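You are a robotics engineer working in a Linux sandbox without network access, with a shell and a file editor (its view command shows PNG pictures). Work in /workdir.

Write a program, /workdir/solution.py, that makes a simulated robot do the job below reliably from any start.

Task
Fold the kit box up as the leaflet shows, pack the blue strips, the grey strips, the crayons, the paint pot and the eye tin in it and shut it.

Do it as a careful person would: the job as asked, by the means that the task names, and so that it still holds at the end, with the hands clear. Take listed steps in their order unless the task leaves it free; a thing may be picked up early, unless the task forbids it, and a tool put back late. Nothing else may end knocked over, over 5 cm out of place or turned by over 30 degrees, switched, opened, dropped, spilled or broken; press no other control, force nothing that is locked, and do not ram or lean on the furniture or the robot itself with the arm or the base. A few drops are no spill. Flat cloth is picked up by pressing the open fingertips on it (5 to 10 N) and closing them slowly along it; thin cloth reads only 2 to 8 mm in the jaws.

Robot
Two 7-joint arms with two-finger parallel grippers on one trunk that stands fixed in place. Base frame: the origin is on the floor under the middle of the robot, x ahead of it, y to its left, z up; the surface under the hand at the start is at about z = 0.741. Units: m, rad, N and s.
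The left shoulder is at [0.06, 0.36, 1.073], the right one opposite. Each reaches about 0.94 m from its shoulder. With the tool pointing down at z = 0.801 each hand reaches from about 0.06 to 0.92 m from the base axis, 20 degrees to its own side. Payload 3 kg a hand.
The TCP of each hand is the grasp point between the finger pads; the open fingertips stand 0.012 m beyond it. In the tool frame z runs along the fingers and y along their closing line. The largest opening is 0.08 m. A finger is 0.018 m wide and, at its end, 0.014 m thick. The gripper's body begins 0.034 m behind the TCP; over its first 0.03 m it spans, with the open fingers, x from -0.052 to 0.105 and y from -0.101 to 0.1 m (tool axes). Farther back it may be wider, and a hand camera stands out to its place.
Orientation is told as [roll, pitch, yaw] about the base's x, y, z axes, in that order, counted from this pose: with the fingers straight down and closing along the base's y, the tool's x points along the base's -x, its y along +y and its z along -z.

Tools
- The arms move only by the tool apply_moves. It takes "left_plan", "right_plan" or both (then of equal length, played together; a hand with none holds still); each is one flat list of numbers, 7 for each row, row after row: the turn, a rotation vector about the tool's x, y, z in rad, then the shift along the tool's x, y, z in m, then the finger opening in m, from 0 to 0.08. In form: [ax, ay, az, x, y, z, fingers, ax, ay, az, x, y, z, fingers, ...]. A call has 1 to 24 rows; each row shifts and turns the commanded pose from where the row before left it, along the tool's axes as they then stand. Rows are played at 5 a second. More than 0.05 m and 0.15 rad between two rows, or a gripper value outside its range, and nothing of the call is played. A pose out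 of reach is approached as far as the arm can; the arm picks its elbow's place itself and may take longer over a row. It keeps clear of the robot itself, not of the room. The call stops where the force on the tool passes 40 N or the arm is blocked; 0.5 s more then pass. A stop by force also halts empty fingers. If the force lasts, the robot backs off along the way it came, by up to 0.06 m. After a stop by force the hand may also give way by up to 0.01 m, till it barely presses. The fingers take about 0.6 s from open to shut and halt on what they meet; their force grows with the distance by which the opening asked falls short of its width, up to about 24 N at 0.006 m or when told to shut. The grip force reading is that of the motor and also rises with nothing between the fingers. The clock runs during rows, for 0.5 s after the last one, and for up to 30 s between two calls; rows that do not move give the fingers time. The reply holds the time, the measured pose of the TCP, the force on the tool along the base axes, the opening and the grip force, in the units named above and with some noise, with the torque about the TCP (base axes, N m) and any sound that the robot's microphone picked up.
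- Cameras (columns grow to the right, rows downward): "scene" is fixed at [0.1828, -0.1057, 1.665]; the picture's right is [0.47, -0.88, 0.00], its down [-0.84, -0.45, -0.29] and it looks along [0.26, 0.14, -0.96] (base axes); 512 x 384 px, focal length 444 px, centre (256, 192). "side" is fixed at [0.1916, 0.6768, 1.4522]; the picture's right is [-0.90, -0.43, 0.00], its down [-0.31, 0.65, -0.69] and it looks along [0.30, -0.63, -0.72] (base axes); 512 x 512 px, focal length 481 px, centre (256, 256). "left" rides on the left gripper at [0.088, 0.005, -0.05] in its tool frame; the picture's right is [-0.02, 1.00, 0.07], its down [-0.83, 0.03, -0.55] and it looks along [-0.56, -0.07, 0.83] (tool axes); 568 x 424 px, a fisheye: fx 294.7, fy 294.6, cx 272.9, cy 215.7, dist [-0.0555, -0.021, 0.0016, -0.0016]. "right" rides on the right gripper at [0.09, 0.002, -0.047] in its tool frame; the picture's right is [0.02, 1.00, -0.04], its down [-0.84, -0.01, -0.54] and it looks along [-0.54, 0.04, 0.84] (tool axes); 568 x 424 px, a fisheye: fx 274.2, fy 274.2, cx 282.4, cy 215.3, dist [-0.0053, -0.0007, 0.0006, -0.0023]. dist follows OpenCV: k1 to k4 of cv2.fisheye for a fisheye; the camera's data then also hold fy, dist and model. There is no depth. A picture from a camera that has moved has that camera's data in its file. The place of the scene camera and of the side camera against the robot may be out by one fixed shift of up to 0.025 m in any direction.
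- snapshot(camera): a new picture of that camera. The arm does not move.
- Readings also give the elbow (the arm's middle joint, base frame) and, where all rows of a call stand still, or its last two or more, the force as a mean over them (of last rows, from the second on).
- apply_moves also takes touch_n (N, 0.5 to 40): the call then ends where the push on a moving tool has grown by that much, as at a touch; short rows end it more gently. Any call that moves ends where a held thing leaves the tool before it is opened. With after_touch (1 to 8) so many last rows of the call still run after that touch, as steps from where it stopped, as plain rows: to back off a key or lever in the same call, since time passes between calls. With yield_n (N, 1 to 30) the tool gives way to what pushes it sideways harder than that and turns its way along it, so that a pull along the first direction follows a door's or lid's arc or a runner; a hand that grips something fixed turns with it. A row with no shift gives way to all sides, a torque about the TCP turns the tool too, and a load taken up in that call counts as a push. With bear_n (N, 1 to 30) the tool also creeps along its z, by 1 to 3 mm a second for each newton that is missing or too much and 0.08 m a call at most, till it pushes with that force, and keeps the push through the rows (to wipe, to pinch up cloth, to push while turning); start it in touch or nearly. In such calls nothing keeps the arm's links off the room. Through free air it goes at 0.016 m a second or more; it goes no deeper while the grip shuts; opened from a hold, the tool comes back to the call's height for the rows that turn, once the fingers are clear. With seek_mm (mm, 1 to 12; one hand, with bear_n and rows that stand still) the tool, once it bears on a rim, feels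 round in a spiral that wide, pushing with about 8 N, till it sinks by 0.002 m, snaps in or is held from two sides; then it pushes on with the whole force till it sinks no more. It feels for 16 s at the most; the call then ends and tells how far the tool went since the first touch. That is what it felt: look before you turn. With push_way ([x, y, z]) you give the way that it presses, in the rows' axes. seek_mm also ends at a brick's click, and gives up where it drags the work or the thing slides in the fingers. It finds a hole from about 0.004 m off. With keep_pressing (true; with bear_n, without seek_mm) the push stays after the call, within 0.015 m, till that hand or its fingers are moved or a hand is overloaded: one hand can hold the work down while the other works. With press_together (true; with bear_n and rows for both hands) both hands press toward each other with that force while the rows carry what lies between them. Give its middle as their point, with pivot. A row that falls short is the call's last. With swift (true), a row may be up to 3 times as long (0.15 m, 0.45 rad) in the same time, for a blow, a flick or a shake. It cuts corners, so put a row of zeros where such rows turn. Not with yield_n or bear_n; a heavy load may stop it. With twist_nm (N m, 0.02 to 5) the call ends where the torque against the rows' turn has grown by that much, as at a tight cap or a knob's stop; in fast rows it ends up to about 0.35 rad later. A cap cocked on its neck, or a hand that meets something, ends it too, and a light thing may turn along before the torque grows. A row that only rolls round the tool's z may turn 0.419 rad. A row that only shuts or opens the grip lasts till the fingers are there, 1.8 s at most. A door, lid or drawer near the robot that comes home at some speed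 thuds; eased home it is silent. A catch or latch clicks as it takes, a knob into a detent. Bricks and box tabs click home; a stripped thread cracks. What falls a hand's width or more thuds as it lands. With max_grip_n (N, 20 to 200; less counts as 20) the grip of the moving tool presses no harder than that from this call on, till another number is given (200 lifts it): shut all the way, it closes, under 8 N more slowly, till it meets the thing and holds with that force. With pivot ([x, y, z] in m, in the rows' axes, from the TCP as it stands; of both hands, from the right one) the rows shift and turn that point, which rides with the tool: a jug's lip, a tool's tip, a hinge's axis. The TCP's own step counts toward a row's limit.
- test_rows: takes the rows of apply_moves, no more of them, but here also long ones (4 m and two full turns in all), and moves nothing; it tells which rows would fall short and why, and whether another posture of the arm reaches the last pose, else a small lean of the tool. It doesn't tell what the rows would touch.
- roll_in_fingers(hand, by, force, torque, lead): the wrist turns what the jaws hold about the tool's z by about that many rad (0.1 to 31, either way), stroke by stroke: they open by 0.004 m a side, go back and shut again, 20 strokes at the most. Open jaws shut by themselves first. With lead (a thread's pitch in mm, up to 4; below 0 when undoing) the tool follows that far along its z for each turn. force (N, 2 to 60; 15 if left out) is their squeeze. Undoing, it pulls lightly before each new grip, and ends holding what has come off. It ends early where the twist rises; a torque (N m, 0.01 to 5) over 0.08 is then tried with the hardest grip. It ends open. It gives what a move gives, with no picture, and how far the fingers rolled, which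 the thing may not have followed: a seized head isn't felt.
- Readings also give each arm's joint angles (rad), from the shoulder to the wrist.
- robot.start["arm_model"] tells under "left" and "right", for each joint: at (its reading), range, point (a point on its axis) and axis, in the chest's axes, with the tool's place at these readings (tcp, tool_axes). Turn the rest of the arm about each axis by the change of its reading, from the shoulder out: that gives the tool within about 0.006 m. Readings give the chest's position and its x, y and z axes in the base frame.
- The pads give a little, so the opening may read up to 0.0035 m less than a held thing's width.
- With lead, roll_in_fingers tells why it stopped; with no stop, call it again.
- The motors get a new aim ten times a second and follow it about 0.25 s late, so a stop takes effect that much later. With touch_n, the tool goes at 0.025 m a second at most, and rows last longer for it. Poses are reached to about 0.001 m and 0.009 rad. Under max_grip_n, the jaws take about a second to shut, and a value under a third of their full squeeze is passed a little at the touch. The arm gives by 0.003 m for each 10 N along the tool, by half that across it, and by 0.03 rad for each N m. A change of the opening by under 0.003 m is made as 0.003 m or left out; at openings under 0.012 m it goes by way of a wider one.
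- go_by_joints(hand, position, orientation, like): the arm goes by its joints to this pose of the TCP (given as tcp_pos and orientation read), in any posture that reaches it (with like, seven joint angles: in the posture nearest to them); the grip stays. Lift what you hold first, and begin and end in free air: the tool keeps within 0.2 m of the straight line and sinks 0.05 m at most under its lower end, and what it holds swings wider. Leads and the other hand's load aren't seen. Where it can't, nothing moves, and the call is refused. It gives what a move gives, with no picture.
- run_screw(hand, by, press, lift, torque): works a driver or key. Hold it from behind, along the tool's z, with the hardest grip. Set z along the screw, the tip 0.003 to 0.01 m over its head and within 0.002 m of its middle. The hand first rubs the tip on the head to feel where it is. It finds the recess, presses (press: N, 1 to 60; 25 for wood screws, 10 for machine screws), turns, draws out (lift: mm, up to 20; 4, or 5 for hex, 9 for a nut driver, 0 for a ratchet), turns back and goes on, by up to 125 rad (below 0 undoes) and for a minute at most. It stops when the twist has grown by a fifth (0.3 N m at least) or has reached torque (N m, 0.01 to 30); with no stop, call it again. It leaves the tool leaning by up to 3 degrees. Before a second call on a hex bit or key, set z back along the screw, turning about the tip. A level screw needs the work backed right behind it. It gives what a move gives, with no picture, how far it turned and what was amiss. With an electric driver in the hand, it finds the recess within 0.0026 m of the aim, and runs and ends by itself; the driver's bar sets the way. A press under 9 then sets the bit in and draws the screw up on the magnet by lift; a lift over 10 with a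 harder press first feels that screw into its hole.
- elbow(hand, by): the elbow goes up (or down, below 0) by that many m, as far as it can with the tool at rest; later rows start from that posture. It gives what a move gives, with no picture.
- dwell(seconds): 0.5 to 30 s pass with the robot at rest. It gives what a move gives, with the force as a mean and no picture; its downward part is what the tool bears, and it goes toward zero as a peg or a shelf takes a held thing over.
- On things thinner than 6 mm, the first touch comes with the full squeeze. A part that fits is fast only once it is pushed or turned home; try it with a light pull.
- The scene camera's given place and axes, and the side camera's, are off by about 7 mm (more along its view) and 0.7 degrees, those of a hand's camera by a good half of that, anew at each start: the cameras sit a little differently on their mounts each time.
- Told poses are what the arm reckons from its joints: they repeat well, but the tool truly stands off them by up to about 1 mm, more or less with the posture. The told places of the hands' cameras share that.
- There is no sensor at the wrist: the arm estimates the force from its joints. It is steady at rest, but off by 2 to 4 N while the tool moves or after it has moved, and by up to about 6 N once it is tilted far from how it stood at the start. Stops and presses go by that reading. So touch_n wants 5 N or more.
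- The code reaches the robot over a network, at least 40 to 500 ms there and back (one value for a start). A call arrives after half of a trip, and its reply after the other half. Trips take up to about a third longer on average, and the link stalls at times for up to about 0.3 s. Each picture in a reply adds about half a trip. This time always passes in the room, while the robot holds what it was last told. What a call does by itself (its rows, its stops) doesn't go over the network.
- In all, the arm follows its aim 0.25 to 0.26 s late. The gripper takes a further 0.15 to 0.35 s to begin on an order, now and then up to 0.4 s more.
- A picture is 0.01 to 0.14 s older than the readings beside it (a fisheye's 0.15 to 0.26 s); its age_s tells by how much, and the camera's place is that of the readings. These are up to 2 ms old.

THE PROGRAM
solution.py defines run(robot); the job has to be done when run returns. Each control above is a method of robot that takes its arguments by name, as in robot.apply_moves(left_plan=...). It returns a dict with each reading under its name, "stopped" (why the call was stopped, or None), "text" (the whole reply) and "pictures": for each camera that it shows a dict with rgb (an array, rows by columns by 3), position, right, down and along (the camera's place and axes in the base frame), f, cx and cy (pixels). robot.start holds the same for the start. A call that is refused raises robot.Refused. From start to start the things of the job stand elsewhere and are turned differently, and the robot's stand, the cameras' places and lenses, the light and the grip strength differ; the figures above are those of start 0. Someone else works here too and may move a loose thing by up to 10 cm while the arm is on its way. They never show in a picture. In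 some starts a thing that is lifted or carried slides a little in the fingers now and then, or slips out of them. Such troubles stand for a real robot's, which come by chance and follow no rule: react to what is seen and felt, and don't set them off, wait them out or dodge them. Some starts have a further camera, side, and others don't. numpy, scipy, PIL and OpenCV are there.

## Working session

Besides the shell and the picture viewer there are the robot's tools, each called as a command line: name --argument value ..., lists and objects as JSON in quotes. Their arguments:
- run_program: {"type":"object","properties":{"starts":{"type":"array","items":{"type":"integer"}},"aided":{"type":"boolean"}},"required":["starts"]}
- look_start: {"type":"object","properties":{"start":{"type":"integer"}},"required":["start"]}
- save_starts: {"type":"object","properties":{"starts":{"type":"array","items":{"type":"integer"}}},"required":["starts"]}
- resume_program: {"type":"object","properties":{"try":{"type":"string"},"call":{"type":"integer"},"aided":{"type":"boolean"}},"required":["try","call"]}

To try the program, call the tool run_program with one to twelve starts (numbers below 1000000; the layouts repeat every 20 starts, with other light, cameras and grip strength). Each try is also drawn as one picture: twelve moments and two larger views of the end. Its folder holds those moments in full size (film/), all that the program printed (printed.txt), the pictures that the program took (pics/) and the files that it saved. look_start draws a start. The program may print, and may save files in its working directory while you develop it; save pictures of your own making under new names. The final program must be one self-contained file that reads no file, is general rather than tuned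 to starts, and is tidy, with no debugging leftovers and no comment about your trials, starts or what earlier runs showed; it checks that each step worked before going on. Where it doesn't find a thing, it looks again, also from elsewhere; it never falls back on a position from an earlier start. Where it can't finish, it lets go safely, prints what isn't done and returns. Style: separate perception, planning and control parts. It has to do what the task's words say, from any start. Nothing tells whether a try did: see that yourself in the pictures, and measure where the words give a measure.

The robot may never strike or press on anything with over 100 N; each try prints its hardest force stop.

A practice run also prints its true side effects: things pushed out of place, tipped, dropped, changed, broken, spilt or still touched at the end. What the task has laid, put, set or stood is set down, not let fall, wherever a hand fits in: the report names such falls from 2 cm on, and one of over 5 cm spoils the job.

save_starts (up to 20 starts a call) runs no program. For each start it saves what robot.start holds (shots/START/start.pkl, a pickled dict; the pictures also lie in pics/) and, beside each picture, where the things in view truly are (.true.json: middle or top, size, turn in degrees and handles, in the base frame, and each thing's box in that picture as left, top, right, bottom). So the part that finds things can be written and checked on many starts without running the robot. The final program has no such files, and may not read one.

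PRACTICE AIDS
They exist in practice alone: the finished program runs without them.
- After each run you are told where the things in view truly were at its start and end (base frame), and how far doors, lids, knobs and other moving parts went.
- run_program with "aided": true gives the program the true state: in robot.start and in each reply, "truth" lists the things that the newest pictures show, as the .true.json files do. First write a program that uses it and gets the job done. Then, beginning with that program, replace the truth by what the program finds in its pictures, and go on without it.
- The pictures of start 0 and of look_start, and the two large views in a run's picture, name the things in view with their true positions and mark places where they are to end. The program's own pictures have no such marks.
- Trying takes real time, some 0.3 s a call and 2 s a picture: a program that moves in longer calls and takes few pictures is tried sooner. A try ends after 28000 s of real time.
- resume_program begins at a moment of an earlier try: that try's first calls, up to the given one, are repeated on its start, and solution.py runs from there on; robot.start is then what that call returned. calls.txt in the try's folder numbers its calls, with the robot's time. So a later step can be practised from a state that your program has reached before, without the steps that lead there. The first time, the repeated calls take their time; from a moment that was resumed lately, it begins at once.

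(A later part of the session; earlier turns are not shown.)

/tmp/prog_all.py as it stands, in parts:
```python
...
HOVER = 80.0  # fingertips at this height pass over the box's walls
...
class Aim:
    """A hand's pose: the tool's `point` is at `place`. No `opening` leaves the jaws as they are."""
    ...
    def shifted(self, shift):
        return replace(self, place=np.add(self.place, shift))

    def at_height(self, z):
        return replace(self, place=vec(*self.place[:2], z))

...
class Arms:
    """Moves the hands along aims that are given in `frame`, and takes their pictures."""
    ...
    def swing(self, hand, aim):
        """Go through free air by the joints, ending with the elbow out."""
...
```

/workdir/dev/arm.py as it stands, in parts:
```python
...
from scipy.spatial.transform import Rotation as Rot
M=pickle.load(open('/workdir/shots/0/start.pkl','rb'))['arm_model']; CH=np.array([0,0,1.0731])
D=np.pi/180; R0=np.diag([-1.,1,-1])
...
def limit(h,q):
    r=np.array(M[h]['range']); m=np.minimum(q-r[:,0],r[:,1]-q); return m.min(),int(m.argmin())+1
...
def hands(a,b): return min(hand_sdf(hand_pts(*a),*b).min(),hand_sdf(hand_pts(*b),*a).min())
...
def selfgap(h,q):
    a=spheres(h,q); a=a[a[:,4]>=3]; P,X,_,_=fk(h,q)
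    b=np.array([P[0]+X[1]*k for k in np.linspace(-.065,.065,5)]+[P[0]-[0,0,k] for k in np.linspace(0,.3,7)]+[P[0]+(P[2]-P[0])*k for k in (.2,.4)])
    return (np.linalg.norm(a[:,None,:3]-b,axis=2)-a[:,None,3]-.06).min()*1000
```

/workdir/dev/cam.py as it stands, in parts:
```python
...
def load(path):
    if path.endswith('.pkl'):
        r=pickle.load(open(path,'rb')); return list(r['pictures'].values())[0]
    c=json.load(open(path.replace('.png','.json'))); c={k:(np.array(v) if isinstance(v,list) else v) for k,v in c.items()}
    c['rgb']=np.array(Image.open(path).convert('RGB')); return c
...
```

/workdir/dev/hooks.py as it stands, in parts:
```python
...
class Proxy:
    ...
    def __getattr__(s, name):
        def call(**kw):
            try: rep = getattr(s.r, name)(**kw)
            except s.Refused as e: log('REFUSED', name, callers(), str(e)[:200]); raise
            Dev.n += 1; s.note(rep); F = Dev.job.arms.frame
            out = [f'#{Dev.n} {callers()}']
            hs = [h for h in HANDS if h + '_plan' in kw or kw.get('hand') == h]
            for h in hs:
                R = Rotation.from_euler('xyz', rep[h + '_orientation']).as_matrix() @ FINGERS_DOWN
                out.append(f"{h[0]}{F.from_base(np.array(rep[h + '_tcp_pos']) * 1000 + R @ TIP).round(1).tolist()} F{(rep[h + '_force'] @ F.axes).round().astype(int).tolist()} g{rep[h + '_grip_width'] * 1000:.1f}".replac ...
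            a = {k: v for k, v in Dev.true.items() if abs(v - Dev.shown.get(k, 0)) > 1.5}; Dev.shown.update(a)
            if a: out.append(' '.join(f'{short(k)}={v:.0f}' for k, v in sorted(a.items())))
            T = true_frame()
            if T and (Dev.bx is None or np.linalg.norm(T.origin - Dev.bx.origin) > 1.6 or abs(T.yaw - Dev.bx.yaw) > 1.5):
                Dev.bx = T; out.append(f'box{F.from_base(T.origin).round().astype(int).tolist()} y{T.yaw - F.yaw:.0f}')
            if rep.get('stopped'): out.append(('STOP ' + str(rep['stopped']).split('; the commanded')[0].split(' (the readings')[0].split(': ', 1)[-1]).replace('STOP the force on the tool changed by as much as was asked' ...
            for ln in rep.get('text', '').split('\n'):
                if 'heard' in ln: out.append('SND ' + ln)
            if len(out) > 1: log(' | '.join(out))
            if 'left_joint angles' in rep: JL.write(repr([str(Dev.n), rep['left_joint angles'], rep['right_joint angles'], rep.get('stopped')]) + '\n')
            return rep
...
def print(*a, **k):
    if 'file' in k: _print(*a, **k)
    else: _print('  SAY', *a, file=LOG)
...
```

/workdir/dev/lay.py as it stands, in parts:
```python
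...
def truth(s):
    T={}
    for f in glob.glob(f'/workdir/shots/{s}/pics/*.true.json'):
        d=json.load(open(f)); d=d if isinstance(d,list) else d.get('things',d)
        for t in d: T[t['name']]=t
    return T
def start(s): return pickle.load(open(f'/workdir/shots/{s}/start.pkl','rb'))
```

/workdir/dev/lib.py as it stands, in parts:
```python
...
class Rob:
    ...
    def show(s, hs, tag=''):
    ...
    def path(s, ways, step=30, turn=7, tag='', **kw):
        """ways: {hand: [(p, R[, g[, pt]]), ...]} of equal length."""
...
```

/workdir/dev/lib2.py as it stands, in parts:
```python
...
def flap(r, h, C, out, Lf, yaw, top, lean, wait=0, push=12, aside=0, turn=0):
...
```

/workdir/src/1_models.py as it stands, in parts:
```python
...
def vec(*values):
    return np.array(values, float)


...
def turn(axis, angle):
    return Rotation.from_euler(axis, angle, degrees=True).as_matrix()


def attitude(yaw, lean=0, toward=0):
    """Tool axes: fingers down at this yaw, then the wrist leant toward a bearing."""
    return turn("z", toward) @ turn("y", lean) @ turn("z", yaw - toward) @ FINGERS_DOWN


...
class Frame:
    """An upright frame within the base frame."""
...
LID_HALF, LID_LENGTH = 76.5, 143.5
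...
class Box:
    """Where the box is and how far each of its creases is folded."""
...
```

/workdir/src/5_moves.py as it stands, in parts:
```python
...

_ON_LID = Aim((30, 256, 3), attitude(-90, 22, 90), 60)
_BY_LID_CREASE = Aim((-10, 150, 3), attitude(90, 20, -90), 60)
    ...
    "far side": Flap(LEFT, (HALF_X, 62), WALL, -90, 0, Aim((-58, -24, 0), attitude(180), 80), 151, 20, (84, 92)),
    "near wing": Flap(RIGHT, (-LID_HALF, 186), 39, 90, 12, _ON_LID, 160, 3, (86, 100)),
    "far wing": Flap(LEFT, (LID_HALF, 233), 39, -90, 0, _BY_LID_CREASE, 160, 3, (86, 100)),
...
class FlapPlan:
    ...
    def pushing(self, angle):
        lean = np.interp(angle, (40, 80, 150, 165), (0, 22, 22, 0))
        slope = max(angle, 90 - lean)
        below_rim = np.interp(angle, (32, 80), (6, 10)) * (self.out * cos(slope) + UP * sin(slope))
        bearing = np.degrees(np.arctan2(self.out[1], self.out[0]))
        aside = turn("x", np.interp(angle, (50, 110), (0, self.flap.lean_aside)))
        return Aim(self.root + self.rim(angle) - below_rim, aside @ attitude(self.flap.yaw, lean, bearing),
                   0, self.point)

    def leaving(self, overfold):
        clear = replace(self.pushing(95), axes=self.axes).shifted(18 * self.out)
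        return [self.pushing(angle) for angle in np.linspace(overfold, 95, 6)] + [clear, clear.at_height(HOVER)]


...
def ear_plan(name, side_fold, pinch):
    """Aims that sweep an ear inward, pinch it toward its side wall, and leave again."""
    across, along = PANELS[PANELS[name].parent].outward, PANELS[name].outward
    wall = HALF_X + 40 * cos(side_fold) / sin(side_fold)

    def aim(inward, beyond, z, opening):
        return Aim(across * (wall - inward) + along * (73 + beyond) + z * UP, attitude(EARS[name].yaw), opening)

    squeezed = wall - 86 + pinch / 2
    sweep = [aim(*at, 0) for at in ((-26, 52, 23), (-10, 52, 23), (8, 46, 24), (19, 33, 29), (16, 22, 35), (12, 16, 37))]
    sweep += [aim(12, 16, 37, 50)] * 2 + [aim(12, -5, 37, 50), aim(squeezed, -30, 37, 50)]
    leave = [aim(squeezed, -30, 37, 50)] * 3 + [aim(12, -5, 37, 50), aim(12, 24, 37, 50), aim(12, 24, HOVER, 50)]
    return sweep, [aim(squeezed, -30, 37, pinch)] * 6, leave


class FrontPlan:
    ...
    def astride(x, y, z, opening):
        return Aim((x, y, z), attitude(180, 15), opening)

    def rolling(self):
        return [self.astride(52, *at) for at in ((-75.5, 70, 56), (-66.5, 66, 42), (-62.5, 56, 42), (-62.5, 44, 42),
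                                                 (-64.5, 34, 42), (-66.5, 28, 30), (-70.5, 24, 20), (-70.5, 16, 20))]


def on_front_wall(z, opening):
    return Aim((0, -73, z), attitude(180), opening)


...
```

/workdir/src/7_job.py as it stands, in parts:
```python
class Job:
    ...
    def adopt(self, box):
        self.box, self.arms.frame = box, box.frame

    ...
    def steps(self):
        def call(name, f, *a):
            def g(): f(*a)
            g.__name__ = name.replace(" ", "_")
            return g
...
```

resume_program --try "049_start11" --call 43 --aided true

```text
start 11: the program ran to its end; ended at 422 s after 157 calls; force stops 1, the hardest at 44 N; side effects: kit box is still touched; kit box inner is still touched; kit box lid is still touched; picture: runs/050_start11/film.png
truly, at the start (base frame, m): kit box middle [0.522, 0.119, 0.748], turned -11.0 degrees; blue strips middle [0.477, -0.178, 0.763], turned 111.0 degrees; kit box inside top [0.523, 0.12, 0.749], turned -11.0 degrees; grey strips middle [0.546, -0.16, 0.763], turned 87.0 degrees; crayons middle [0.347, -0.171, 0.763], turned 78.0 degrees; paint pot middle [0.415, -0.11, 0.773], turned 67.0 degrees; eye tin middle [0.415, -0.187, 0.766], turned 105.0 degrees; box leaflet middle [0.775, 0.121, 0.879], turned -102.0 degrees; kit box right back ear middle [0.644, 0.197, 0.748], turned to 0.0 degrees (shut 90.0, open 0.0); kit box right side middle [0.626, 0.099, 0.748], turned to 0.0 degrees (shut 90.0, open 0.0); kit box back wall middle [0.541, 0.217, 0.748], turned to -0.0 degrees (shut 90.0, open 0.0); kit box right lid wing middle [0.652, 0.296, 0.748], turned to 0.0 degrees (shut 90.0, open 0.0); kit box lid middle [0.558, 0.311, 0.748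], turned to 0.0 degrees (shut 90.0, open 0.0); kit box right front ear middle [0.607, -0.001, 0.748], turned to -0.0 degrees (shut 90.0, open 0.0); kit box front wall middle [0.504, 0.02, 0.748], turned to -0.0 degrees (shut 90.0, open 0.0); kit box left back ear middle [0.437, 0.236, 0.748], turned to 0.0 degrees (shut 90.0, open 0.0)
truly, at the end (base frame, m): kit box middle [0.457, 0.148, 0.748], turned 2.0 degrees; blue strips middle [0.477, -0.178, 0.763], turned 111.0 degrees; kit box inside top [0.457, 0.15, 0.749], turned 2.0 degrees; grey strips middle [0.546, -0.16, 0.763], turned 87.0 degrees; crayons middle [0.347, -0.171, 0.763], turned 78.0 degrees; paint pot middle [0.415, -0.11, 0.773], turned 67.0 degrees; eye tin middle [0.415, -0.187, 0.766], turned 105.0 degrees; kit box back wall middle [0.455, 0.249, 0.748], turned to -0.0 degrees (shut 90.0, open 0.0); kit box right front ear middle [0.515, 0.083, 0.775], turned to 102.6 degrees (shut 90.0, open 0.0); kit box wall top middle [0.459, 0.075, 0.798], turned to 38.4 degrees (shut 90.0, open 0.0); kit box inner wall middle [0.459, 0.101, 0.797], turned to 58.0 degrees (shut 90.0, open 0.0); kit box left back ear middle [0.397, 0.221, 0.775], turned to 87.6 degrees (shut 90.0, open 0.0); kit box front wall middle [0.459, 0.073, 0.772], turned to 91.7 degrees (shut 90.0, open 0.0); kit box right back ear middle [0.513, 0.224, 0.775], turned to 87.4 degrees (shut 90.0, open 0.0); kit box right side middle [0.542, 0.151, 0.771], turned to 82.9 degrees (shut 90.0, open 0.0); kit box lid middle [0.452, 0.344, 0.748], turned to 0.0 degrees (shut 90.0, open 0.0)
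truly, parts that move: kit box right back ear turns from 90 (shut) to 0 (open) degrees: 0 at the start, -26.3 to 163.1 on the way, 87.4 at the end; kit box right side turns from 90 (shut) to 0 (open) degrees: 0 at the start, 0 to 145.5 on the way, 82.9 at the end; kit box back wall turns from 90 (shut) to 0 (open) degrees: -0 at the start, -0.6 to -0 on the way, -0 at the end; kit box right lid wing turns from 90 (shut) to 0 (open) degrees: 0 at the start, 0 to 0.1 on the way, 0.1 at the end; kit box lid turns from 90 (shut) to 0 (open) degrees: 0 at the start, 0 to 0.4 on the way, 0 at the end; kit box right front ear turns from 90 (shut) to 0 (open) degrees: -0 at the start, -12.4 to 163.2 on the way, 102.6 at the end; kit box front wall turns from 90 (shut) to 0 (open) degrees: -0 at the start, -0 to 92.4 on the way, 91.7 at the end; kit box left back ear turns from 90 (shut) to 0 (open) degrees: 0 at the start, -11.6 to 162.6 on the way, 87.6 at the end
FAILED fold_front stopped in row 3 (right hand): the force on the tool passed its limit at 44 N (the readings are from after the stop); the commanded pose is now the measured one
```

```bash
cd /workdir && ./lg 050 '==|=[0-9-]|STOP|release' | cut -c1-170
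```

```text
050_start11
== 2 near_side call 43 t=105.6
#58 press<lift_flap | r[-131.2,-63.2,24.7] F[-8,-3,-1] g0.0 | ns=31 | box[3, -2, 0] y-0
#59 lift_flap<fold_flap | r[-146.7,-60.9,5.7] F[0,-1,2] g0.0 | ns=10
#62 press<lift_flap | r[-128.5,-62.1,20.2] F[-8,-1,-1] g0.0 | ns=35
#63 lift_flap<fold_flap | r[-83.3,-61.7,32.9] F[-5,1,-2] g0.0 | ns=102
#64 fold_flap<g | r[-60.1,-62.5,19.8] F[-9,-4,11] g0.0 | nfe=-16 ns=143
#65 fold_flap<g | r[-59.7,-62.4,19.4] F[-8,-4,9] g0.0 | nfe=-20
#66 wait<fold_flap | nfe=-25 ns=145
#67 fold_flap<g | r[-105.9,-62.7,81.0] F[0,0,1] g0.0 | nbe=-12 nfe=-12 ns=87
  FIT#71 [457.3 144.3 746.9] y0.6 n217 0.86 err[-0.3 -0.3 -0.4] -0.6 ns=86~0.4(87)
== 3 far_side call 71 t=174.1
#72 release<take_places | l[58.2,25.6,14.7] F[-1,-2,-1] g80.1
#87 press<lift_flap | l[131.5,64.9,25.7] F[5,4,-1] g0.0 | fs=34 | box[-1, 2, 0] y1
#88 lift_flap<fold_flap | l[147.2,59.0,3.8] F[-2,-1,0] g0.0 | fs=12
#92 press<lift_flap | l[129.1,62.9,22.1] F[5,2,-1] g0.0 | fs=39
#93 lift_flap<fold_flap | l[86.0,62.1,33.6] F[6,2,2] g0.0 | fs=101
#94 fold_flap<g | l[62.3,61.8,19.8] F[9,2,9] g0.0 | fbe=-15 fs=142
#95 fold_flap<g | l[61.9,61.8,19.3] F[8,2,8] g0.0 | fbe=-20
#96 wait<fold_flap | fbe=-26 fs=146
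#97 fold_flap<g | l[107.2,61.0,79.1] F[-1,-1,-1] g0.0 | fbe=-12 fs=87
  FIT#101 [455.8 146.9 746.9] y1.0 n208 0.76 err[-0.8  0.1 -0.4] -0.0 fs=87~0.5(87)
== 4 far_back_ear call 101 t=248.0
#102 release<take_places | r[-58.4,-27.3,15.2] F[0,-1,0] g80.1
#105 swing<take_places | r[0.5,-219.8,124.7] F[-1,0,0] g80.1 | ffe=-12
  FIT#111 [455.1 146.7 746.9] y0.9 n245 0.76 err[-0.1  0.3 -0.4] 0.1 fs=87~0.4(87)
#113 fold_ear<g | l[78.2,43.3,37.5] F[-2,-1,0] g49.6 | fbe=141 fs=81
#114 fold_ear<g | l[78.1,43.1,36.8] F[-1,-1,2] g15.6 | fbe=163 fs=86
#115 fold_ear<g | l[70.8,97.3,79.6] F[-3,-1,-2] g49.6 | fbe=88 fs=83
  FIT#119 [455.3 146.9 746.9] y1.0 n270 0.76 err[-0.3  0.1 -0.4] 0.0 fs=83~0.4(83)
== 5 near_back_ear call 119 t=278.4
#120 release<take_places | r[0.8,-111.5,18.3] F[0,0,2] g80.1
  FIT#129 [455.6 147.9 746.9] y1.0 n208 0.52 err[-0.6 -0.9 -0.4] 0.0 ns=87~0.4(86)
#131 fold_ear<g | r[-77.8,43.0,37.2] F[0,2,0] g49.6 | nbe=142 ns=84
#132 fold_ear<g | r[-78.3,42.9,37.5] F[0,1,1] g15.8 | nbe=163 ns=86
#133 fold_ear<g | r[-71.2,96.2,79.8] F[0,-2,0] g49.8 | nbe=88 ns=82
  FIT#137 [455.5 148.2 746.9] y1.0 n216 0.55 err[-0.6 -1.2 -0.4] -0.0 ns=83~0.4(82)
== 6 far_front_ear call 137 t=310.4
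#138 release<take_places | l[30.4,254.7,23.3] F[-3,0,0] g59.7 | box[-1, 0, 0] y-0
  FIT#147 [455.8 149.1 746.9] y1.1 n173 0.76 err[-0.8 -1.1 -0.4] -0.1 fs=83~0.4(83)
#148 fold_ear<g | r[112.5,-125.3,23.1] F[0,0,1] g0.0 | ffe=-9
#149 fold_ear<g | r[77.5,-43.0,37.3] F[-1,-1,0] g50.5 | ffe=142
#150 fold_ear<g | r[78.0,-43.6,36.9] F[-2,0,0] g16.0 | ffe=163 fs=86
#151 fold_ear<g | r[74.2,-96.9,79.4] F[-1,0,1] g50.0 | ffe=91 fs=83
  FIT#155 [455.7 148.8 746.9] y1.0 n192 0.80 err[ 0.3 -0.8 -0.4] -0.0 fs=83~0.4(83)
== 7 near_front_ear call 155 t=349.0
#156 release<take_places | l[-11.4,109.2,20.5] F[0,1,-2] g79.7
  FIT#165 [455.7 149.  746.9] y1.2 n182 0.78 err[-0.7 -1.  -0.4] -0.2 ns=82~0.4(82)
#167 fold_ear<g | r[-78.9,-43.6,37.3] F[1,-3,1] g49.6 | nfe=144
#168 fold_ear<g | r[-78.2,-43.2,37.6] F[-1,-1,1] g15.6 | nfe=164 ns=86
#169 fold_ear<g | r[-75.6,-97.7,79.6] F[1,0,0] g49.6 | nfe=88 ns=82
  FIT#173 [455.7 148.9 746.9] y1.3 n201 0.81 err[ 0.3 -0.9 -0.4] -0.3 ns=82~0.4(82)
== 8 fold_front call 173 t=378.1
#174 release<take_places | l[-11.2,109.4,20.5] F[-1,0,-2] g79.7
#189 press<fold_front | r[1.7,-186.5,17.1] F[-1,-12,1] g61.5 | FW=4 IW=10 WT=10
#190 fold_front | r[6.0,-175.7,41.9] F[3,-4,0] g61.9 | FW=7 IW=38 WT=19
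#191 fold_front | r[22.7,-167.0,67.2] F[0,-3,0] g61.5 | FW=29 IW=41 WT=22
#192 fold_front | r[41.0,-93.2,73.4] F[2,-1,4] g61.7 | FW=85 IW=43
#196 push<fold_front | r[50.3,-76.3,69.1] F[-2,-4,3] g55.4 | ffe=105 FW=92 IW=45 WT=26
#197 push<fold_front | r[51.3,-67.2,65.2] F[-1,-3,3] g42.3 | ffe=98 IW=49 WT=29
#198 push<fold_front | r[51.6,-63.0,56.4] F[0,-3,4] g42.2 | ffe=107 IW=50 WT=39
#199 push<fold_front | r[51.8,-62.8,52.8] F[-6,-9,26] g41.5 | IW=57
#200 push<fold_front | r[53.1,-62.4,52.0] F[1,-3,4] g42.2 | ffe=103 | box[1, 0, 0] y1 | STOP the force on the tool passed its limit at 44 N
== end 200 421.9 {'FW': 92, 'WT': 38, 'nfe': 89, 'IW': 58, 'ns': 82, 'nbe': 88, 'fbe': 87, 'fs': 83, 'ffe': 103}
```

```bash
cd /workdir && python3 - <<'E'
p='src/5_moves.py'; s=open(p).read()
a=s.index('        return [self.astride(52, *at)'); b=s.index('def on_front_wall')
s=s[:a]+'''        return [self.astride(52, *at) for at in ((-75, 70, 56), (-63, 66, 40), (-65.5, 58, 40), (-66, 47, 40),
                                                 (-65.5, 37, 33), (-68, 30, 26), (-70.5, 24, 20), (-70.5, 16, 20))]


'''+s[b:]
s=s.replace('((-26, 52, 23), (-10, 52, 23)','((-38, 52, 23), (-10, 52, 23)')
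s=s.replace('''aim(12, 24, 37, 50), aim(12, 24, HOVER, 50)]
    return sweep, [aim(squeezed, -30, 37, pinch)] * 6, leave''','''aim(12, 24, 37, 50)]
    if "front" in name:
        leave += [aim(32, 24, 37, 80)] * 3 + [aim(32, -15, 37, 80)] + [aim(wall - 41.5, -15, 37, 80)] * 3
    return sweep, [aim(squeezed, -30, 37, pinch)] * 6, leave + [leave[-1].shifted(5 * across).at_height(HOVER)]''')
open(p,'w').write(s)
E
./mk 050 8 until=pack
```

```text
resume 050_start11 call 173 fold_front
```

resume_program --try "050_start11" --call 173 --aided true

```text
start 11: the program ran to its end; ended at 522 s after 77 calls; force stops 1, the hardest at 43 N; side effects: kit box lid is still touched; picture: runs/051_start11/film.png
truly, at the start (base frame, m): kit box middle [0.522, 0.119, 0.748], turned -11.0 degrees; blue strips middle [0.477, -0.178, 0.763], turned 111.0 degrees; kit box inside top [0.523, 0.12, 0.749], turned -11.0 degrees; grey strips middle [0.546, -0.16, 0.763], turned 87.0 degrees; crayons middle [0.347, -0.171, 0.763], turned 78.0 degrees; paint pot middle [0.415, -0.11, 0.773], turned 67.0 degrees; eye tin middle [0.415, -0.187, 0.766], turned 105.0 degrees; box leaflet middle [0.775, 0.121, 0.879], turned -102.0 degrees; kit box right back ear middle [0.644, 0.197, 0.748], turned to 0.0 degrees (shut 90.0, open 0.0); kit box right side middle [0.626, 0.099, 0.748], turned to 0.0 degrees (shut 90.0, open 0.0); kit box back wall middle [0.541, 0.217, 0.748], turned to -0.0 degrees (shut 90.0, open 0.0); kit box right lid wing middle [0.652, 0.296, 0.748], turned to 0.0 degrees (shut 90.0, open 0.0); kit box lid middle [0.558, 0.311, 0.748], turned to 0.0 degrees (shut 90.0, open 0.0); kit box right front ear middle [0.607, -0.001,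 0.748], turned to -0.0 degrees (shut 90.0, open 0.0); kit box front wall middle [0.504, 0.02, 0.748], turned to -0.0 degrees (shut 90.0, open 0.0); kit box left back ear middle [0.437, 0.236, 0.748], turned to 0.0 degrees (shut 90.0, open 0.0)
truly, at the end (base frame, m): kit box middle [0.46, 0.146, 0.748], turned 1.0 degrees; blue strips middle [0.477, -0.178, 0.763], turned 111.0 degrees; kit box inside top [0.46, 0.148, 0.75], turned 1.0 degrees; grey strips middle [0.546, -0.16, 0.763], turned 87.0 degrees; crayons middle [0.347, -0.171, 0.763], turned 78.0 degrees; paint pot middle [0.415, -0.11, 0.773], turned 67.0 degrees; eye tin middle [0.415, -0.187, 0.766], turned 105.0 degrees; kit box lid flap middle [0.457, 0.432, 0.748], turned to 1.2 degrees (shut 90.0, open 0.0); kit box left lid wing middle [0.381, 0.343, 0.766], turned to 91.9 degrees (shut 90.0, open 0.0); kit box lid middle [0.458, 0.341, 0.748], turned to -0.0 degrees (shut 90.0, open 0.0); kit box right lid wing middle [0.553, 0.345, 0.748], turned to 0.1 degrees (shut 90.0, open 0.0); kit box left back ear middle [0.404, 0.22, 0.772], turned to 87.5 degrees (shut 90.0, open 0.0); kit box back wall middle [0.459, 0.246, 0.748], turned to -0.0 degrees (shut 90.0, open 0.0); kit box right back ear middle [0.514, 0.221, 0.772], turned to 87.4 degrees (shut 90.0, open 0.0); kit box left side middle [0.378, 0.145, 0.772], turned to 89.2 degrees (shut 90.0, open 0.0); kit box right side middle [0.542, 0.147, 0.772], turned to 89.2 degrees (shut 90.0, open 0.0)
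truly, parts that move: kit box right back ear turns from 90 (shut) to 0 (open) degrees: 0 at the start, -26.3 to 163.1 on the way, 87.4 at the end; kit box right side turns from 90 (shut) to 0 (open) degrees: 0 at the start, 0 to 145.5 on the way, 89.2 at the end; kit box back wall turns from 90 (shut) to 0 (open) degrees: -0 at the start, -0.6 to -0 on the way, -0 at the end; kit box right lid wing turns from 90 (shut) to 0 (open) degrees: 0 at the start, 0 to 0.1 on the way, 0.1 at the end; kit box lid turns from 90 (shut) to 0 (open) degrees: 0 at the start, -1.4 to 0.4 on the way, -0 at the end; kit box right front ear turns from 90 (shut) to 0 (open) degrees: -0 at the start, -12.4 to 163.2 on the way, 89.6 at the end; kit box front wall turns from 90 (shut) to 0 (open) degrees: -0 at the start, -0 to 92.1 on the way, 89.4 at the end; kit box left back ear turns from 90 (shut) to 0 (open) degrees: 0 at the start, -11.6 to 162.6 on the way, 87.5 at the end
FAILED near_wing a hand did not get to where it was sent
```

```bash
cd /workdir && ./lg 051 | sed -n '15,$p' | cut -c1-170; python3 dev/jl.py 051_start11 2>&1 | tail -5; cat dev/jl.py
```

```text
#188 touch<fold_front | r[-0.4,-190.9,0.5] F[0,0,0] g61.7 | touch
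#189 press<fold_front | r[1.7,-187.0,17.1] F[0,-12,3] g61.5 | FW=4 IW=9 WT=10
#190 fold_front | r[6.5,-175.5,41.4] F[2,-6,2] g61.9 | FW=6 IW=40 WT=18
#191 fold_front | r[22.8,-167.7,66.9] F[1,-3,0] g61.5 | FW=28 IW=43 WT=20
#192 fold_front | r[40.5,-94.0,73.8] F[4,-2,3] g61.7 | FW=84 IW=46
#196 push<fold_front | r[50.2,-74.4,69.7] F[-3,-4,1] g55.4 | ffe=106 FW=92 WT=24
#197 push<fold_front | r[51.1,-63.3,65.1] F[-2,-3,2] g40.1 | ffe=101 IW=53
#198 push<fold_front | r[51.1,-63.7,58.0] F[0,1,6] g40.6 | ffe=92 FW=90 IW=63 WT=26
#199 push<fold_front | r[51.2,-65.0,47.7] F[1,-1,6] g40.5 | IW=83
#200 push<fold_front | r[51.1,-63.4,41.4] F[-2,-1,12] g33.3 | IW=96 WT=24
#201 push<fold_front | r[51.6,-65.1,37.3] F[-2,-1,20] g27.7 | ffe=90 IW=108
#202 push<fold_front | r[51.9,-67.4,34.4] F[-6,-1,26] g22.8 | fs=85 IW=114 WT=28
#203 push<fold_front | r[52.7,-67.8,27.4] F[-4,-3,28] g21.4 | WT=37
== 9 latch call 203 t=427.1
#204 push<latch | r[47.0,-73.0,18.6] F[1,0,0] g12.6 | fs=87 IW=122 WT=50 | STOP the held thing left the tool
#205 push<latch | r[44.4,-73.7,17.9] F[8,-1,3] g12.2
#206 push<latch | r[43.7,-74.8,16.9] F[4,-7,8] g9.5 | WT=56
#207 press<latch | r[45.7,-73.2,9.9] F[-6,-7,29] g13.3 | IW=105 WT=69
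#208 press<latch | r[45.9,-74.4,9.8] F[0,-2,3] g9.2 | IW=108 WT=72 | STOP the force on the tool passed its limit at 43 N
#209 press<latch | r[47.4,-72.8,6.9] F[-9,-8,30] g12.2 | fs=89 IW=91 WT=89 | SND heard: click, click
#210 latch | r[41.0,-74.6,67.5] F[0,-1,0] g30.3
#211 latch | r[40.2,-72.9,80.0] F[-1,-1,0] g30.3
== 10 bring_lid_near call 211 t=446.5
#212 release<take_places | l[-11.0,110.6,25.2] F[-1,0,-2] g79.7
#213 take_places<grip_tray | l[-10.9,369.9,125.3] F[-1,-2,0] g79.7 | r[40.3,-183.1,124.6] F[1,0,0] g80.1 | nfe=90
#214 swing<take_places | l[0.1,370.7,125.3] F[0,-2,0] g79.7
#215 swing<take_places | r[1.0,-183.6,125.1] F[1,1,1] g80.1
  FIT#218 [454.7 147.2 746.9] y0.8 n354 0.83 err[ 0.3  0.8 -0.4] 0.2 
  FIT#218 [454.7 147.2 746.9] y0.8 n363 0.85 err[ 0.3  0.8 -0.4] 0.2 FW=89~1.4(89)
#219 grip_tray<bring_lid_near | r[0.1,-72.4,19.4] F[0,-1,1] g39.9 | ns=89
#220 grip_tray<bring_lid_near | r[-0.7,-73.3,20.2] F[0,0,0] g9.5 | IW=93
  GOAL [455.  145.  746.9] 0 edge 268 0.1
#221 carry_tray<bring_lid_near | r[-0.0,-73.2,20.3] F[1,0,-1] g9.5 | box[1, 0, 0] y0
#222 let_go_of_tray<bring_lid_near | r[0.0,-73.1,19.8] F[1,0,1] g9.5
#223 let_go_of_tray<bring_lid_near | r[-0.1,-72.8,19.5] F[0,1,1] g39.4 | WT=86
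#224 let_go_of_tray<bring_lid_near | r[-0.4,-73.4,79.5] F[0,0,0] g39.4
== 11 near_wing call 224 t=465.6
#225 take_places<fold_flap | l[-6.5,373.2,124.6] F[-1,-1,-1] g79.7 | r[-0.4,-72.8,124.9] F[1,0,-1] g79.6
#226 swing<take_places | l[14.9,366.5,125.2] F[-3,-1,1] g79.7
#227 swing<take_places | r[-57.4,75.8,124.8] F[0,-1,0] g79.6
  FIT#230 [455.3 145.2 746.9] y0.1 n360 0.86 err[ 0.7  0.8 -0.4] -0.1 
#231 hold<fold_flap | l[29.9,254.8,10.8] F[-4,0,0] g59.7
#232 touch<hold | l[30.9,256.1,6.5] F[-2,0,2] g59.7 | touch
#233 press<hold | l[31.1,255.7,5.6] F[-6,0,29] g59.8
#234 lift_flap<fold_flap | r[-135.8,186.2,8.2] F[0,-1,1] g0.0
#235 lift_flap<fold_flap | r[-136.0,186.2,1.4] F[0,0,3] g0.0
#236 touch<lift_flap | r[-128.6,185.7,1.7] F[-1,0,0] g0.0 | touch
#237 shift<lift_flap | r[-129.0,185.7,1.2] F[0,0,1] g0.0
#238 touch<lift_flap | r[-129.6,185.7,0.2] F[1,0,2] g0.0 | touch
#239 press<lift_flap | r[-120.9,186.3,20.1] F[-10,-4,-1] g0.0 | nw=28 | box[4, 1, 1] y1
#240 lift_flap<fold_flap | r[-132.2,185.4,5.2] F[0,-1,1] g0.0 | nw=8
#241 lift_flap<fold_flap | r[-138.5,186.1,4.4] F[0,-1,0] g0.0
#242 lift_flap<fold_flap | r[-132.6,185.7,0.9] F[0,0,0] g0.0
#243 touch<lift_flap | r[-125.6,185.6,1.7] F[-2,0,0] g0.0 | touch
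#244 press<lift_flap | r[-118.2,185.3,17.1] F[-12,-3,0] g0.0 | nw=34
#245 lift_flap<fold_flap | r[-79.5,187.3,25.9] F[-6,1,0] g0.0 | nw=105
#246 fold_flap<g | r[-59.4,185.7,13.2] F[-3,2,1] g0.0 | nw=159
#248 fold_flap<g | r[-102.6,184.6,42.3] F[-1,1,0] g0.0 | nw=92
#249 fold_flap<g | r[-102.6,184.6,44.5] F[0,0,0] g0.0
#250 fold_flap<g | r[-102.6,184.5,44.2] F[0,1,0] g0.0
FAILED a hand did not get to where it was sent
== end 250 521.8 {'nbe': 88, 'fbe': 87, 'nw': 92, 'ns': 89, 'fs': 89, 'IW': 93, 'WT': 86, 'FW': 89, 'ffe': 90, 'nfe': 90}
61 243 gap 11(45) sw 37 32 lim 0.55@4 0.57@2
62 244 gap 6(45) sw 37 32 lim 0.55@4 0.59@2
66 248 gap 4(46) sw 37 30 lim 0.55@4 0.63@2
67 249 gap 5(46) sw 37 30 lim 0.55@4 0.63@2
68 250 gap 4(46) sw 37 30 lim 0.55@4 0.63@2
import sys,glob
from arm import *
d=sorted(glob.glob('/workdir/runs/'+sys.argv[1]+'*'))[-1]
for i,l in enumerate(open(d+'/joints.txt')):
    t,a,b,s=eval(l); a,b=np.array(a),np.array(b); g=gap(a,b); la,lb=limit('left',a),limit('right',b)
    if g[0]<25 or la[0]<.12 or lb[0]<.12 or t in sys.argv[2:]: print(i,t,'gap %.0f(%d%d)'%g,'sw %.0f %.0f'%(swivel('left',a),swivel('right',b)),'lim %.2f@%d %.2f@%d'%(*la,*lb))
```

```bash
cd /workdir && cat > dev/mock.py <<'E'
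"""kinematic dry run: mock.py FIRST LAST [x,y,yaw ...] prints worst gaps per step"""
import sys,pickle
sys.path.insert(0,'/workdir/dev')
import prog as P, arm as A, numpy as np
from scipy.spatial.transform import Rotation as Rot
S=pickle.load(open('/workdir/shots/0/start.pkl','rb'))
class Mock:
    class Refused(Exception): pass
    def __init__(s):
        s.q={h:np.array(S[h+'_joint angles']) for h in P.HANDS}; s.g={h:.08 for h in P.HANDS}; s.start={**S,**s.rep()}; s.reset()
    def reset(s): s.w={}
    def rep(s,stopped=None):
        r=dict(stopped=stopped,text='heard: click, click',t=0)
        for h in P.HANDS:
            _,_,p,R=A.fk(h,s.q[h]); r.update({h+'_tcp_pos':p,h+'_orientation':Rot.from_matrix(R@P.FINGERS_DOWN).as_euler('xyz'),h+'_force':np.zeros(3),h+'_grip_width':s.g[h],h+'_joint angles':s.q[h]})
        return r
    def who(s):
        f=sys._getframe(2); o=[]
        while f and f.f_code.co_name!='<module>':
            if 'Job' in f.f_code.co_qualname or 'Work' in f.f_code.co_qualname: o.append(f'{f.f_code.co_name}:{f.f_lineno}')
            f=f.f_back
        return o[0] if o else ''
    def note(s,hands=True):
        q=s.q; v={'arms':A.gap(q['left'],q['right'])[0],'self':A.selfgap('left',q['left']),'lim':min(A.limit(h,q[h])[0] for h in q)*100}
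        H=[(*A.fk(h,q[h])[2:],s.g[h]*1000) for h in q]
        if hands and np.linalg.norm(H[0][0]-H[1][0])<.25: v['hands']=A.hands(*H)
        for k,x in v.items():
            if x<s.w.get(k,(1e9,))[0]: s.w[k]=(x,s.who())
    def apply_moves(s,left_plan=None,right_plan=None,touch_n=None,**kw):
        plans={h:np.reshape(p,(-1,7)) for h,p in (('left',left_plan),('right',right_plan)) if p}; n=len(next(iter(plans.values())))
        pose={h:list(A.fk(h,s.q[h])[2:]) for h in plans}; n=int(n*.5) if touch_n else n; d=0
        for i in range(n):
            for h,rows in plans.items():
                p,R=pose[h]; pose[h]=[p+R@rows[i,3:6],R@Rot.from_rotvec(rows[i,:3]).as_matrix()]; s.g[h]=rows[i,6]; d+=np.linalg.norm(rows[i,3:6])+.15*np.linalg.norm(rows[i,:3])
            if d>.012 or i==n-1:
                d=0
                for h in plans:
                    q=A.ik(h,*pose[h],s.q[h])
                    if np.isnan(q).any(): s.w['UNREACH']=(0,s.who())
                    else: s.q[h]=q
                s.note()
        return s.rep('touch' if touch_n else None)
    def go_by_joints(s,hand,position,orientation,like):
        q=A.ik(hand,np.array(position),Rot.from_euler('xyz',orientation).as_matrix()@P.FINGERS_DOWN,like); q0=s.q[hand]
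        if np.isnan(q).any(): s.w['UNREACH']=(0,s.who()); q=np.array(like)
        for k in np.linspace(0,1,7)[1:]: s.q[hand]=q0+(q-q0)*k; s.note()
        return s.rep()
    def dwell(s,seconds): return s.rep()
def dry(first,last,x,y,yaw,show=dict(arms=22,hands=8,self=15,lim=15,UNREACH=1)):
    m=Mock(); job=P.Job(m); F=P.Frame(P.vec(x,y,741),yaw); job.adopt(P.Box(F))
    P.best_frame=lambda *a:F
    P.Job.look=lambda *a,**k:None; P.Arms.views=lambda *a:[]
    if hasattr(P,'mock_setup'): P.mock_setup(job)
    for h,yy in zip(P.HANDS,(250,-150)): job.arms.swing(h,P.Aim((0,yy,130),P.attitude(-90 if h=='left' else 90)))
    print('frame',x,y,yaw)
    for st in job.steps()[first:last+1]:
        m.reset(); name=getattr(st,'__name__',None) or st[0]
        try: st() if callable(st) else st[1](*st[2:])
        except P.Trouble as e: print('   ',name,'TROUBLE',e)
        o=[f'{k} {v:.0f} {w}' for k,(v,w) in m.w.items() if v<show[k]]
        if o: print('   ',name,' | '.join(o))
if __name__=='__main__':
    for f in sys.argv[3:] or ['455,140,0','470,270,0','440,210,6','470,200,-6']: dry(int(sys.argv[1]),int(sys.argv[2]),*eval(f))
E
time python3 dev/mock.py 2 16 455,145,0
```

```text
frame 455 145 0
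    far_side hands 7 fold_flap:925
    fold_front hands 6 fold_front:963
    latch hands 8 latch:974
    near_wing arms 4 fold_flap:928
real	0m8.769s
user	0m8.460s
sys	0m0.155s
```

```bash
cd /workdir && python3 - <<'E'
p='src/5_moves.py'; s=open(p).read()
s=s.replace('''        clear = replace(self.pushing(95), axes=self.axes).shifted(18 * self.out)
''','''        clear = replace(self.pushing(95), axes=turn("x", self.flap.lean_aside) @ self.axes).shifted(18 * self.out)
''').replace('np.interp(angle, (50, 110), (0, self.flap.lean_aside))','np.interp(angle, (40, 80), (0, self.flap.lean_aside))')
s=s.replace('_ON_LID = Aim((30, 256, 3), attitude(-90, 22, 90), 60)','_ON_LID = Aim((42, 256, 3), attitude(-90, 22, 90), 46)').replace('(-LID_HALF, 186)','(-LID_HALF, 184)')
open(p,'w').write(s)
E
python3 dev/mock.py 2 16
```

```text
frame 455 140 0
    far_side hands 7 fold_flap:925
    fold_front hands 6 fold_front:963
    latch hands 8 latch:974
    near_wing arms 17 lift_flap:913
frame 470 270 0
    far_side arms 10 fold_flap:928 | hands 7 fold_flap:925
    near_back_ear TROUBLE a hand did not get to where it was sent
    near_back_ear UNREACH 0 fold_ear:941
    fold_front hands 6 fold_front:963
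    latch hands 8 latch:974
    near_wing TROUBLE a hand did not get to where it was sent
    near_wing UNREACH 0 lift_flap:901
    far_wing TROUBLE a hand did not get to where it was sent
    far_wing UNREACH 0 hold:883
    tuck TROUBLE a hand did not get to where it was sent
    tuck UNREACH 0 hold:883
frame 440 210 6
    far_side hands 7 fold_flap:925
    fold_front hands 6 fold_front:963
    latch hands 8 latch:974
    near_wing arms 13 lift_flap:913
    shut lim 13 take_places:876
frame 470 200 -6
    far_side arms 13 fold_flap:928 | hands 7 fold_flap:925
    fold_front hands 6 fold_front:963
    latch hands 8 latch:974
    near_wing TROUBLE a hand did not get to where it was sent
    near_wing UNREACH 0 lift_flap:901
```

```bash
cd /workdir && cat dev/lay.py dev/t1.py dev/t2.py; python3 - <<'E'
import sys; sys.path.insert(0,'dev')
from lay import *
t=truth(3); print(type(t)); 
for k,v in (t.items() if isinstance(t,dict) else enumerate(t)):
    if 'kit box ' not in str(k): print(k,v)
E
```

```text
import json,glob,pickle,numpy as np
def truth(s):
    T={}
    for f in glob.glob(f'/workdir/shots/{s}/pics/*.true.json'):
        d=json.load(open(f)); d=d if isinstance(d,list) else d.get('things',d)
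        for t in d: T[t['name']]=t
    return T
def start(s): return pickle.load(open(f'/workdir/shots/{s}/start.pkl','rb'))
from arm import *
S=((30,20),(45,30),(60,40))
UP=np.array([0,0,1.])
def pose(C,out,Lf,yaw,a,lean):
    n=np.array([np.cos(out*D),np.sin(out*D),0]); way=ori(yaw).T@-n; pt=np.array([9*round(way[0]),14*round(way[1]),0])
    lam=np.interp(a,(36,75),(0,lean)); d=np.interp(a,(20,36,75),(0,1.5,10)); b=max(a,90-lam)*D; a*=D
    R=ori(yaw,lam,out); p=np.array([*C,0])+n*(Lf*np.cos(a)+1.5*np.sin(a)-d*np.cos(b))+UP*(1.5+Lf*np.sin(a)-1.5*np.cos(a)-d*np.sin(b))
    return p-R@pt,R,0
for o,y in (((0.43,0.29,0.7413),0),((0.50,0.2,0.7413),0),((0.45,0.18,0.7413),-10),((0.45,0.24,0.7413),12)):
    print(o,y)
    c=lambda *a:check(*a,o=o,sws=S,yaw=y)
    for a in (0,45,135): c(f'nearR {a}',((60,40,3),ori(0),80),pose((-81.5,-62),180,47,90,a,22))
    for a in (0,45,135): c(f'farL {a}',pose((81.5,62),0,47,-90,a,22),((-56,-40,3),ori(180),80))
for h,p,R,s in (('left',(.46,.34,.88),ori(-45),50),('right',(.44,.08,.88),ori(90),35)): print(h,ik(h,np.array(p),R,Q0[h],s).round(2))
from prog import *
rec=[]
for r in ('046_start11','046_start8','046_start3','046_start16'):
    L=looks(r); last=load_look(L[4]); M={v.camera:np.r_[v.mount,0] for v in last['V']}
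    V=sum([load_look(f,M)['V'] for f in L[:4]],[]); b=load_look(L[3])['box']
    f=fit_box(V,b,mounts=True,reaches=(8,5,3,2,2)); print(r,f.share,M,[round(fit_box([v],f.box).share,2) for v in V])
    for v in V[2:]:
        P,N,nm=silhouette(v,f.box); o,c,_=edge_offsets(v,P,N,3); Q=f.box.frame.from_base(P)
        for q,n,oo,cc,k in zip(Q,N,o,c,nm):
            if cc>.8 and np.hypot(*n[:2])>.6:
                O=PANELS[k].outline; d=[abs(np.cross(np.r_[unit(b-a),0],np.r_[q[:2]-a,0])[2]) for a,b in zip(O,np.roll(O,-1,0))]; i=int(np.argmin(d)); a,b=O[i],O[(i+1)%len(O)]
                rec.append((k.replace('near ','').replace('far ',''),i,(q[:2]-a)@(b-a)/((b-a)@(b-a)),oo/np.hypot(*n[:2])))
for key in sorted({r[:2] for r in rec}):
    u,o=np.array([r[2:] for r in rec if r[:2]==key]).T
    if len(u)>15:
        O=PANELS[key[0] if key[0] in PANELS else 'far '+key[0]].outline
        print(key,O[key[1]],O[(key[1]+1)%len(O)],len(u),np.array([np.median(o[(u>=a)&(u<=a+.25)]) if ((u>=a)&(u<=a+.25)).any() else np.nan for a in (0,.25,.5,.75)]))
<class 'dict'>
kit box {'name': 'kit box', 'centre': [0.448, 0.242, 0.751], 'size': [0.163, 0.153, 0.003], 'yaw': 37.0, 'tilt': 0, 'foot_top_z': [0.749, 0.752], 'box': [194, -16, 370, 135]}
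blue strips {'name': 'blue strips', 'centre': [0.544, -0.056, 0.766], 'size': [0.109, 0.03, 0.019], 'yaw': 117.0, 'tilt': 0, 'foot_top_z': [0.757, 0.776], 'box': [86, 99, 136, 148]}
grey strips {'name': 'grey strips', 'centre': [0.585, -0.016, 0.766], 'size': [0.109, 0.03, 0.019], 'yaw': 112.0, 'tilt': 0, 'foot_top_z': [0.757, 0.776], 'box': [106, 123, 159, 164]}
crayons {'name': 'crayons', 'centre': [0.421, -0.088, 0.766], 'size': [0.079, 0.043, 0.018], 'yaw': 119.0, 'tilt': 0, 'foot_top_z': [0.757, 0.775], 'box': [63, 28, 118, 90]}
paint pot {'name': 'paint pot', 'centre': [0.469, -0.025, 0.774], 'size': [0.037, 0.037, 0.035], 'yaw': 151.0, 'tilt': 0, 'foot_top_z': [0.757, 0.792], 'box': [94, 66, 130, 100]}
eye tin {'name': 'eye tin', 'centre': [0.508, -0.127, 0.769], 'size': [0.046, 0.046, 0.023], 'yaw': 130.0, 'tilt': 0, 'foot_top_z': [0.757, 0.781], 'box': [65, 92, 95, 127]}
packing board {'name': 'packing board', 'centre': [0.514, -0.073, 0.753], 'size': [0.17, 0.237, 0.008], 'yaw': -69.0, 'tilt': 0, 'foot_top_z': [0.749, 0.757], 'box': [40, 4, 191, 181]}
box leaflet {'name': 'box leaflet', 'centre': [0.765, 0.255, 0.882], 'size': [0.42, 0.193, 0.265], 'yaw': -92.0, 'tilt': 0, 'foot_top_z': [0.749, 1.015], 'box': [130, 180, 414, 385]}
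```

```bash
cd /workdir; ./mk 050 6
```

```text
resume 050_start11 call 137 far_front_ear
```

resume_program --try "050_start11" --call 137 --aided true

```text
start 11: the program ran to its end; ended at 711 s after 199 calls; force stops 1, the hardest at 46 N; side effects: kit box front is still touched; kit box back is still touched; kit box lid is still touched; picture: runs/052_start11/film.png
truly, at the start (base frame, m): kit box middle [0.522, 0.119, 0.748], turned -11.0 degrees; blue strips middle [0.477, -0.178, 0.763], turned 111.0 degrees; kit box inside top [0.523, 0.12, 0.749], turned -11.0 degrees; grey strips middle [0.546, -0.16, 0.763], turned 87.0 degrees; crayons middle [0.347, -0.171, 0.763], turned 78.0 degrees; paint pot middle [0.415, -0.11, 0.773], turned 67.0 degrees; eye tin middle [0.415, -0.187, 0.766], turned 105.0 degrees; box leaflet middle [0.775, 0.121, 0.879], turned -102.0 degrees; kit box right back ear middle [0.644, 0.197, 0.748], turned to 0.0 degrees (shut 90.0, open 0.0); kit box right side middle [0.626, 0.099, 0.748], turned to 0.0 degrees (shut 90.0, open 0.0); kit box back wall middle [0.541, 0.217, 0.748], turned to -0.0 degrees (shut 90.0, open 0.0); kit box right lid wing middle [0.652, 0.296, 0.748], turned to 0.0 degrees (shut 90.0, open 0.0); kit box lid middle [0.558, 0.311, 0.748], turned to 0.0 degrees (shut 90.0, open 0.0); kit box right front ear middle [0.607, -0.001, 0.748], turned to -0.0 degrees (shut 90.0, open 0.0); kit box front wall middle [0.504, 0.02, 0.748], turned to -0.0 degrees (shut 90.0, open 0.0); kit box left back ear middle [0.437, 0.236, 0.748], turned to 0.0 degrees (shut 90.0, open 0.0)
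truly, at the end (base frame, m): kit box middle [0.466, 0.138, 0.768], turned -1.0 degrees; blue strips middle [0.477, -0.178, 0.763], turned 111.0 degrees; kit box inside top [0.466, 0.139, 0.769], turned -1.0 degrees; grey strips middle [0.546, -0.16, 0.763], turned 87.0 degrees; kit box wall top middle [0.464, 0.055, 0.795], turned to 82.6 degrees (shut 90.0, open 0.0); kit box front wall middle [0.464, 0.058, 0.771], turned to 90.5 degrees (shut 90.0, open 0.0); kit box inner wall middle [0.465, 0.065, 0.774], turned to 96.5 degrees (shut 90.0, open 0.0); kit box back wall middle [0.467, 0.205, 0.81], turned to 91.2 degrees (shut 90.0, open 0.0); kit box left front ear middle [0.412, 0.062, 0.772], turned to 90.7 degrees (shut 90.0, open 0.0); kit box lid middle [0.467, 0.177, 0.901], turned to 1.5 degrees (shut 90.0, open 0.0); kit box left back ear middle [0.411, 0.196, 0.807], turned to 107.0 degrees (shut 90.0, open 0.0); kit box right lid wing middle [0.543, 0.158, 0.898], turned to 92.5 degrees (shut 90.0, open 0.0); kit box right side middle [0.548, 0.13, 0.79], turned to 88.9 degrees (shut 90.0, open 0.0); kit box left lid wing middle [0.39, 0.161, 0.898], turned to 91.6 degrees (shut 90.0, open 0.0); kit box left side middle [0.384, 0.133, 0.79], turned to 88.9 degrees (shut 90.0, open 0.0); kit box lid flap middle [0.466, 0.137, 0.971], turned to 64.1 degrees (shut 90.0, open 0.0)
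truly, parts that move: kit box right back ear turns from 90 (shut) to 0 (open) degrees: 0 at the start, -26.3 to 163.1 on the way, 107.2 at the end; kit box right side turns from 90 (shut) to 0 (open) degrees: 0 at the start, 0 to 145.5 on the way, 88.9 at the end; kit box back wall turns from 90 (shut) to 0 (open) degrees: -0 at the start, -0.6 to 91.2 on the way, 91.2 at the end; kit box right lid wing turns from 90 (shut) to 0 (open) degrees: 0 at the start, 0 to 160.9 on the way, 92.5 at the end; kit box lid turns from 90 (shut) to 0 (open) degrees: 0 at the start, -1.8 to 11.6 on the way, 1.5 at the end; kit box right front ear turns from 90 (shut) to 0 (open) degrees: -0 at the start, -12.4 to 166.8 on the way, 90.8 at the end; kit box front wall turns from 90 (shut) to 0 (open) degrees: -0 at the start, -0 to 90.6 on the way, 90.5 at the end; kit box left back ear turns from 90 (shut) to 0 (open) degrees: 0 at the start, -11.6 to 162.6 on the way, 107 at the end
FAILED shut stopped in row 15 (left hand): the force on the tool passed its limit at 46 N (the readings are from after the stop); the commanded pose is now the measured one
```

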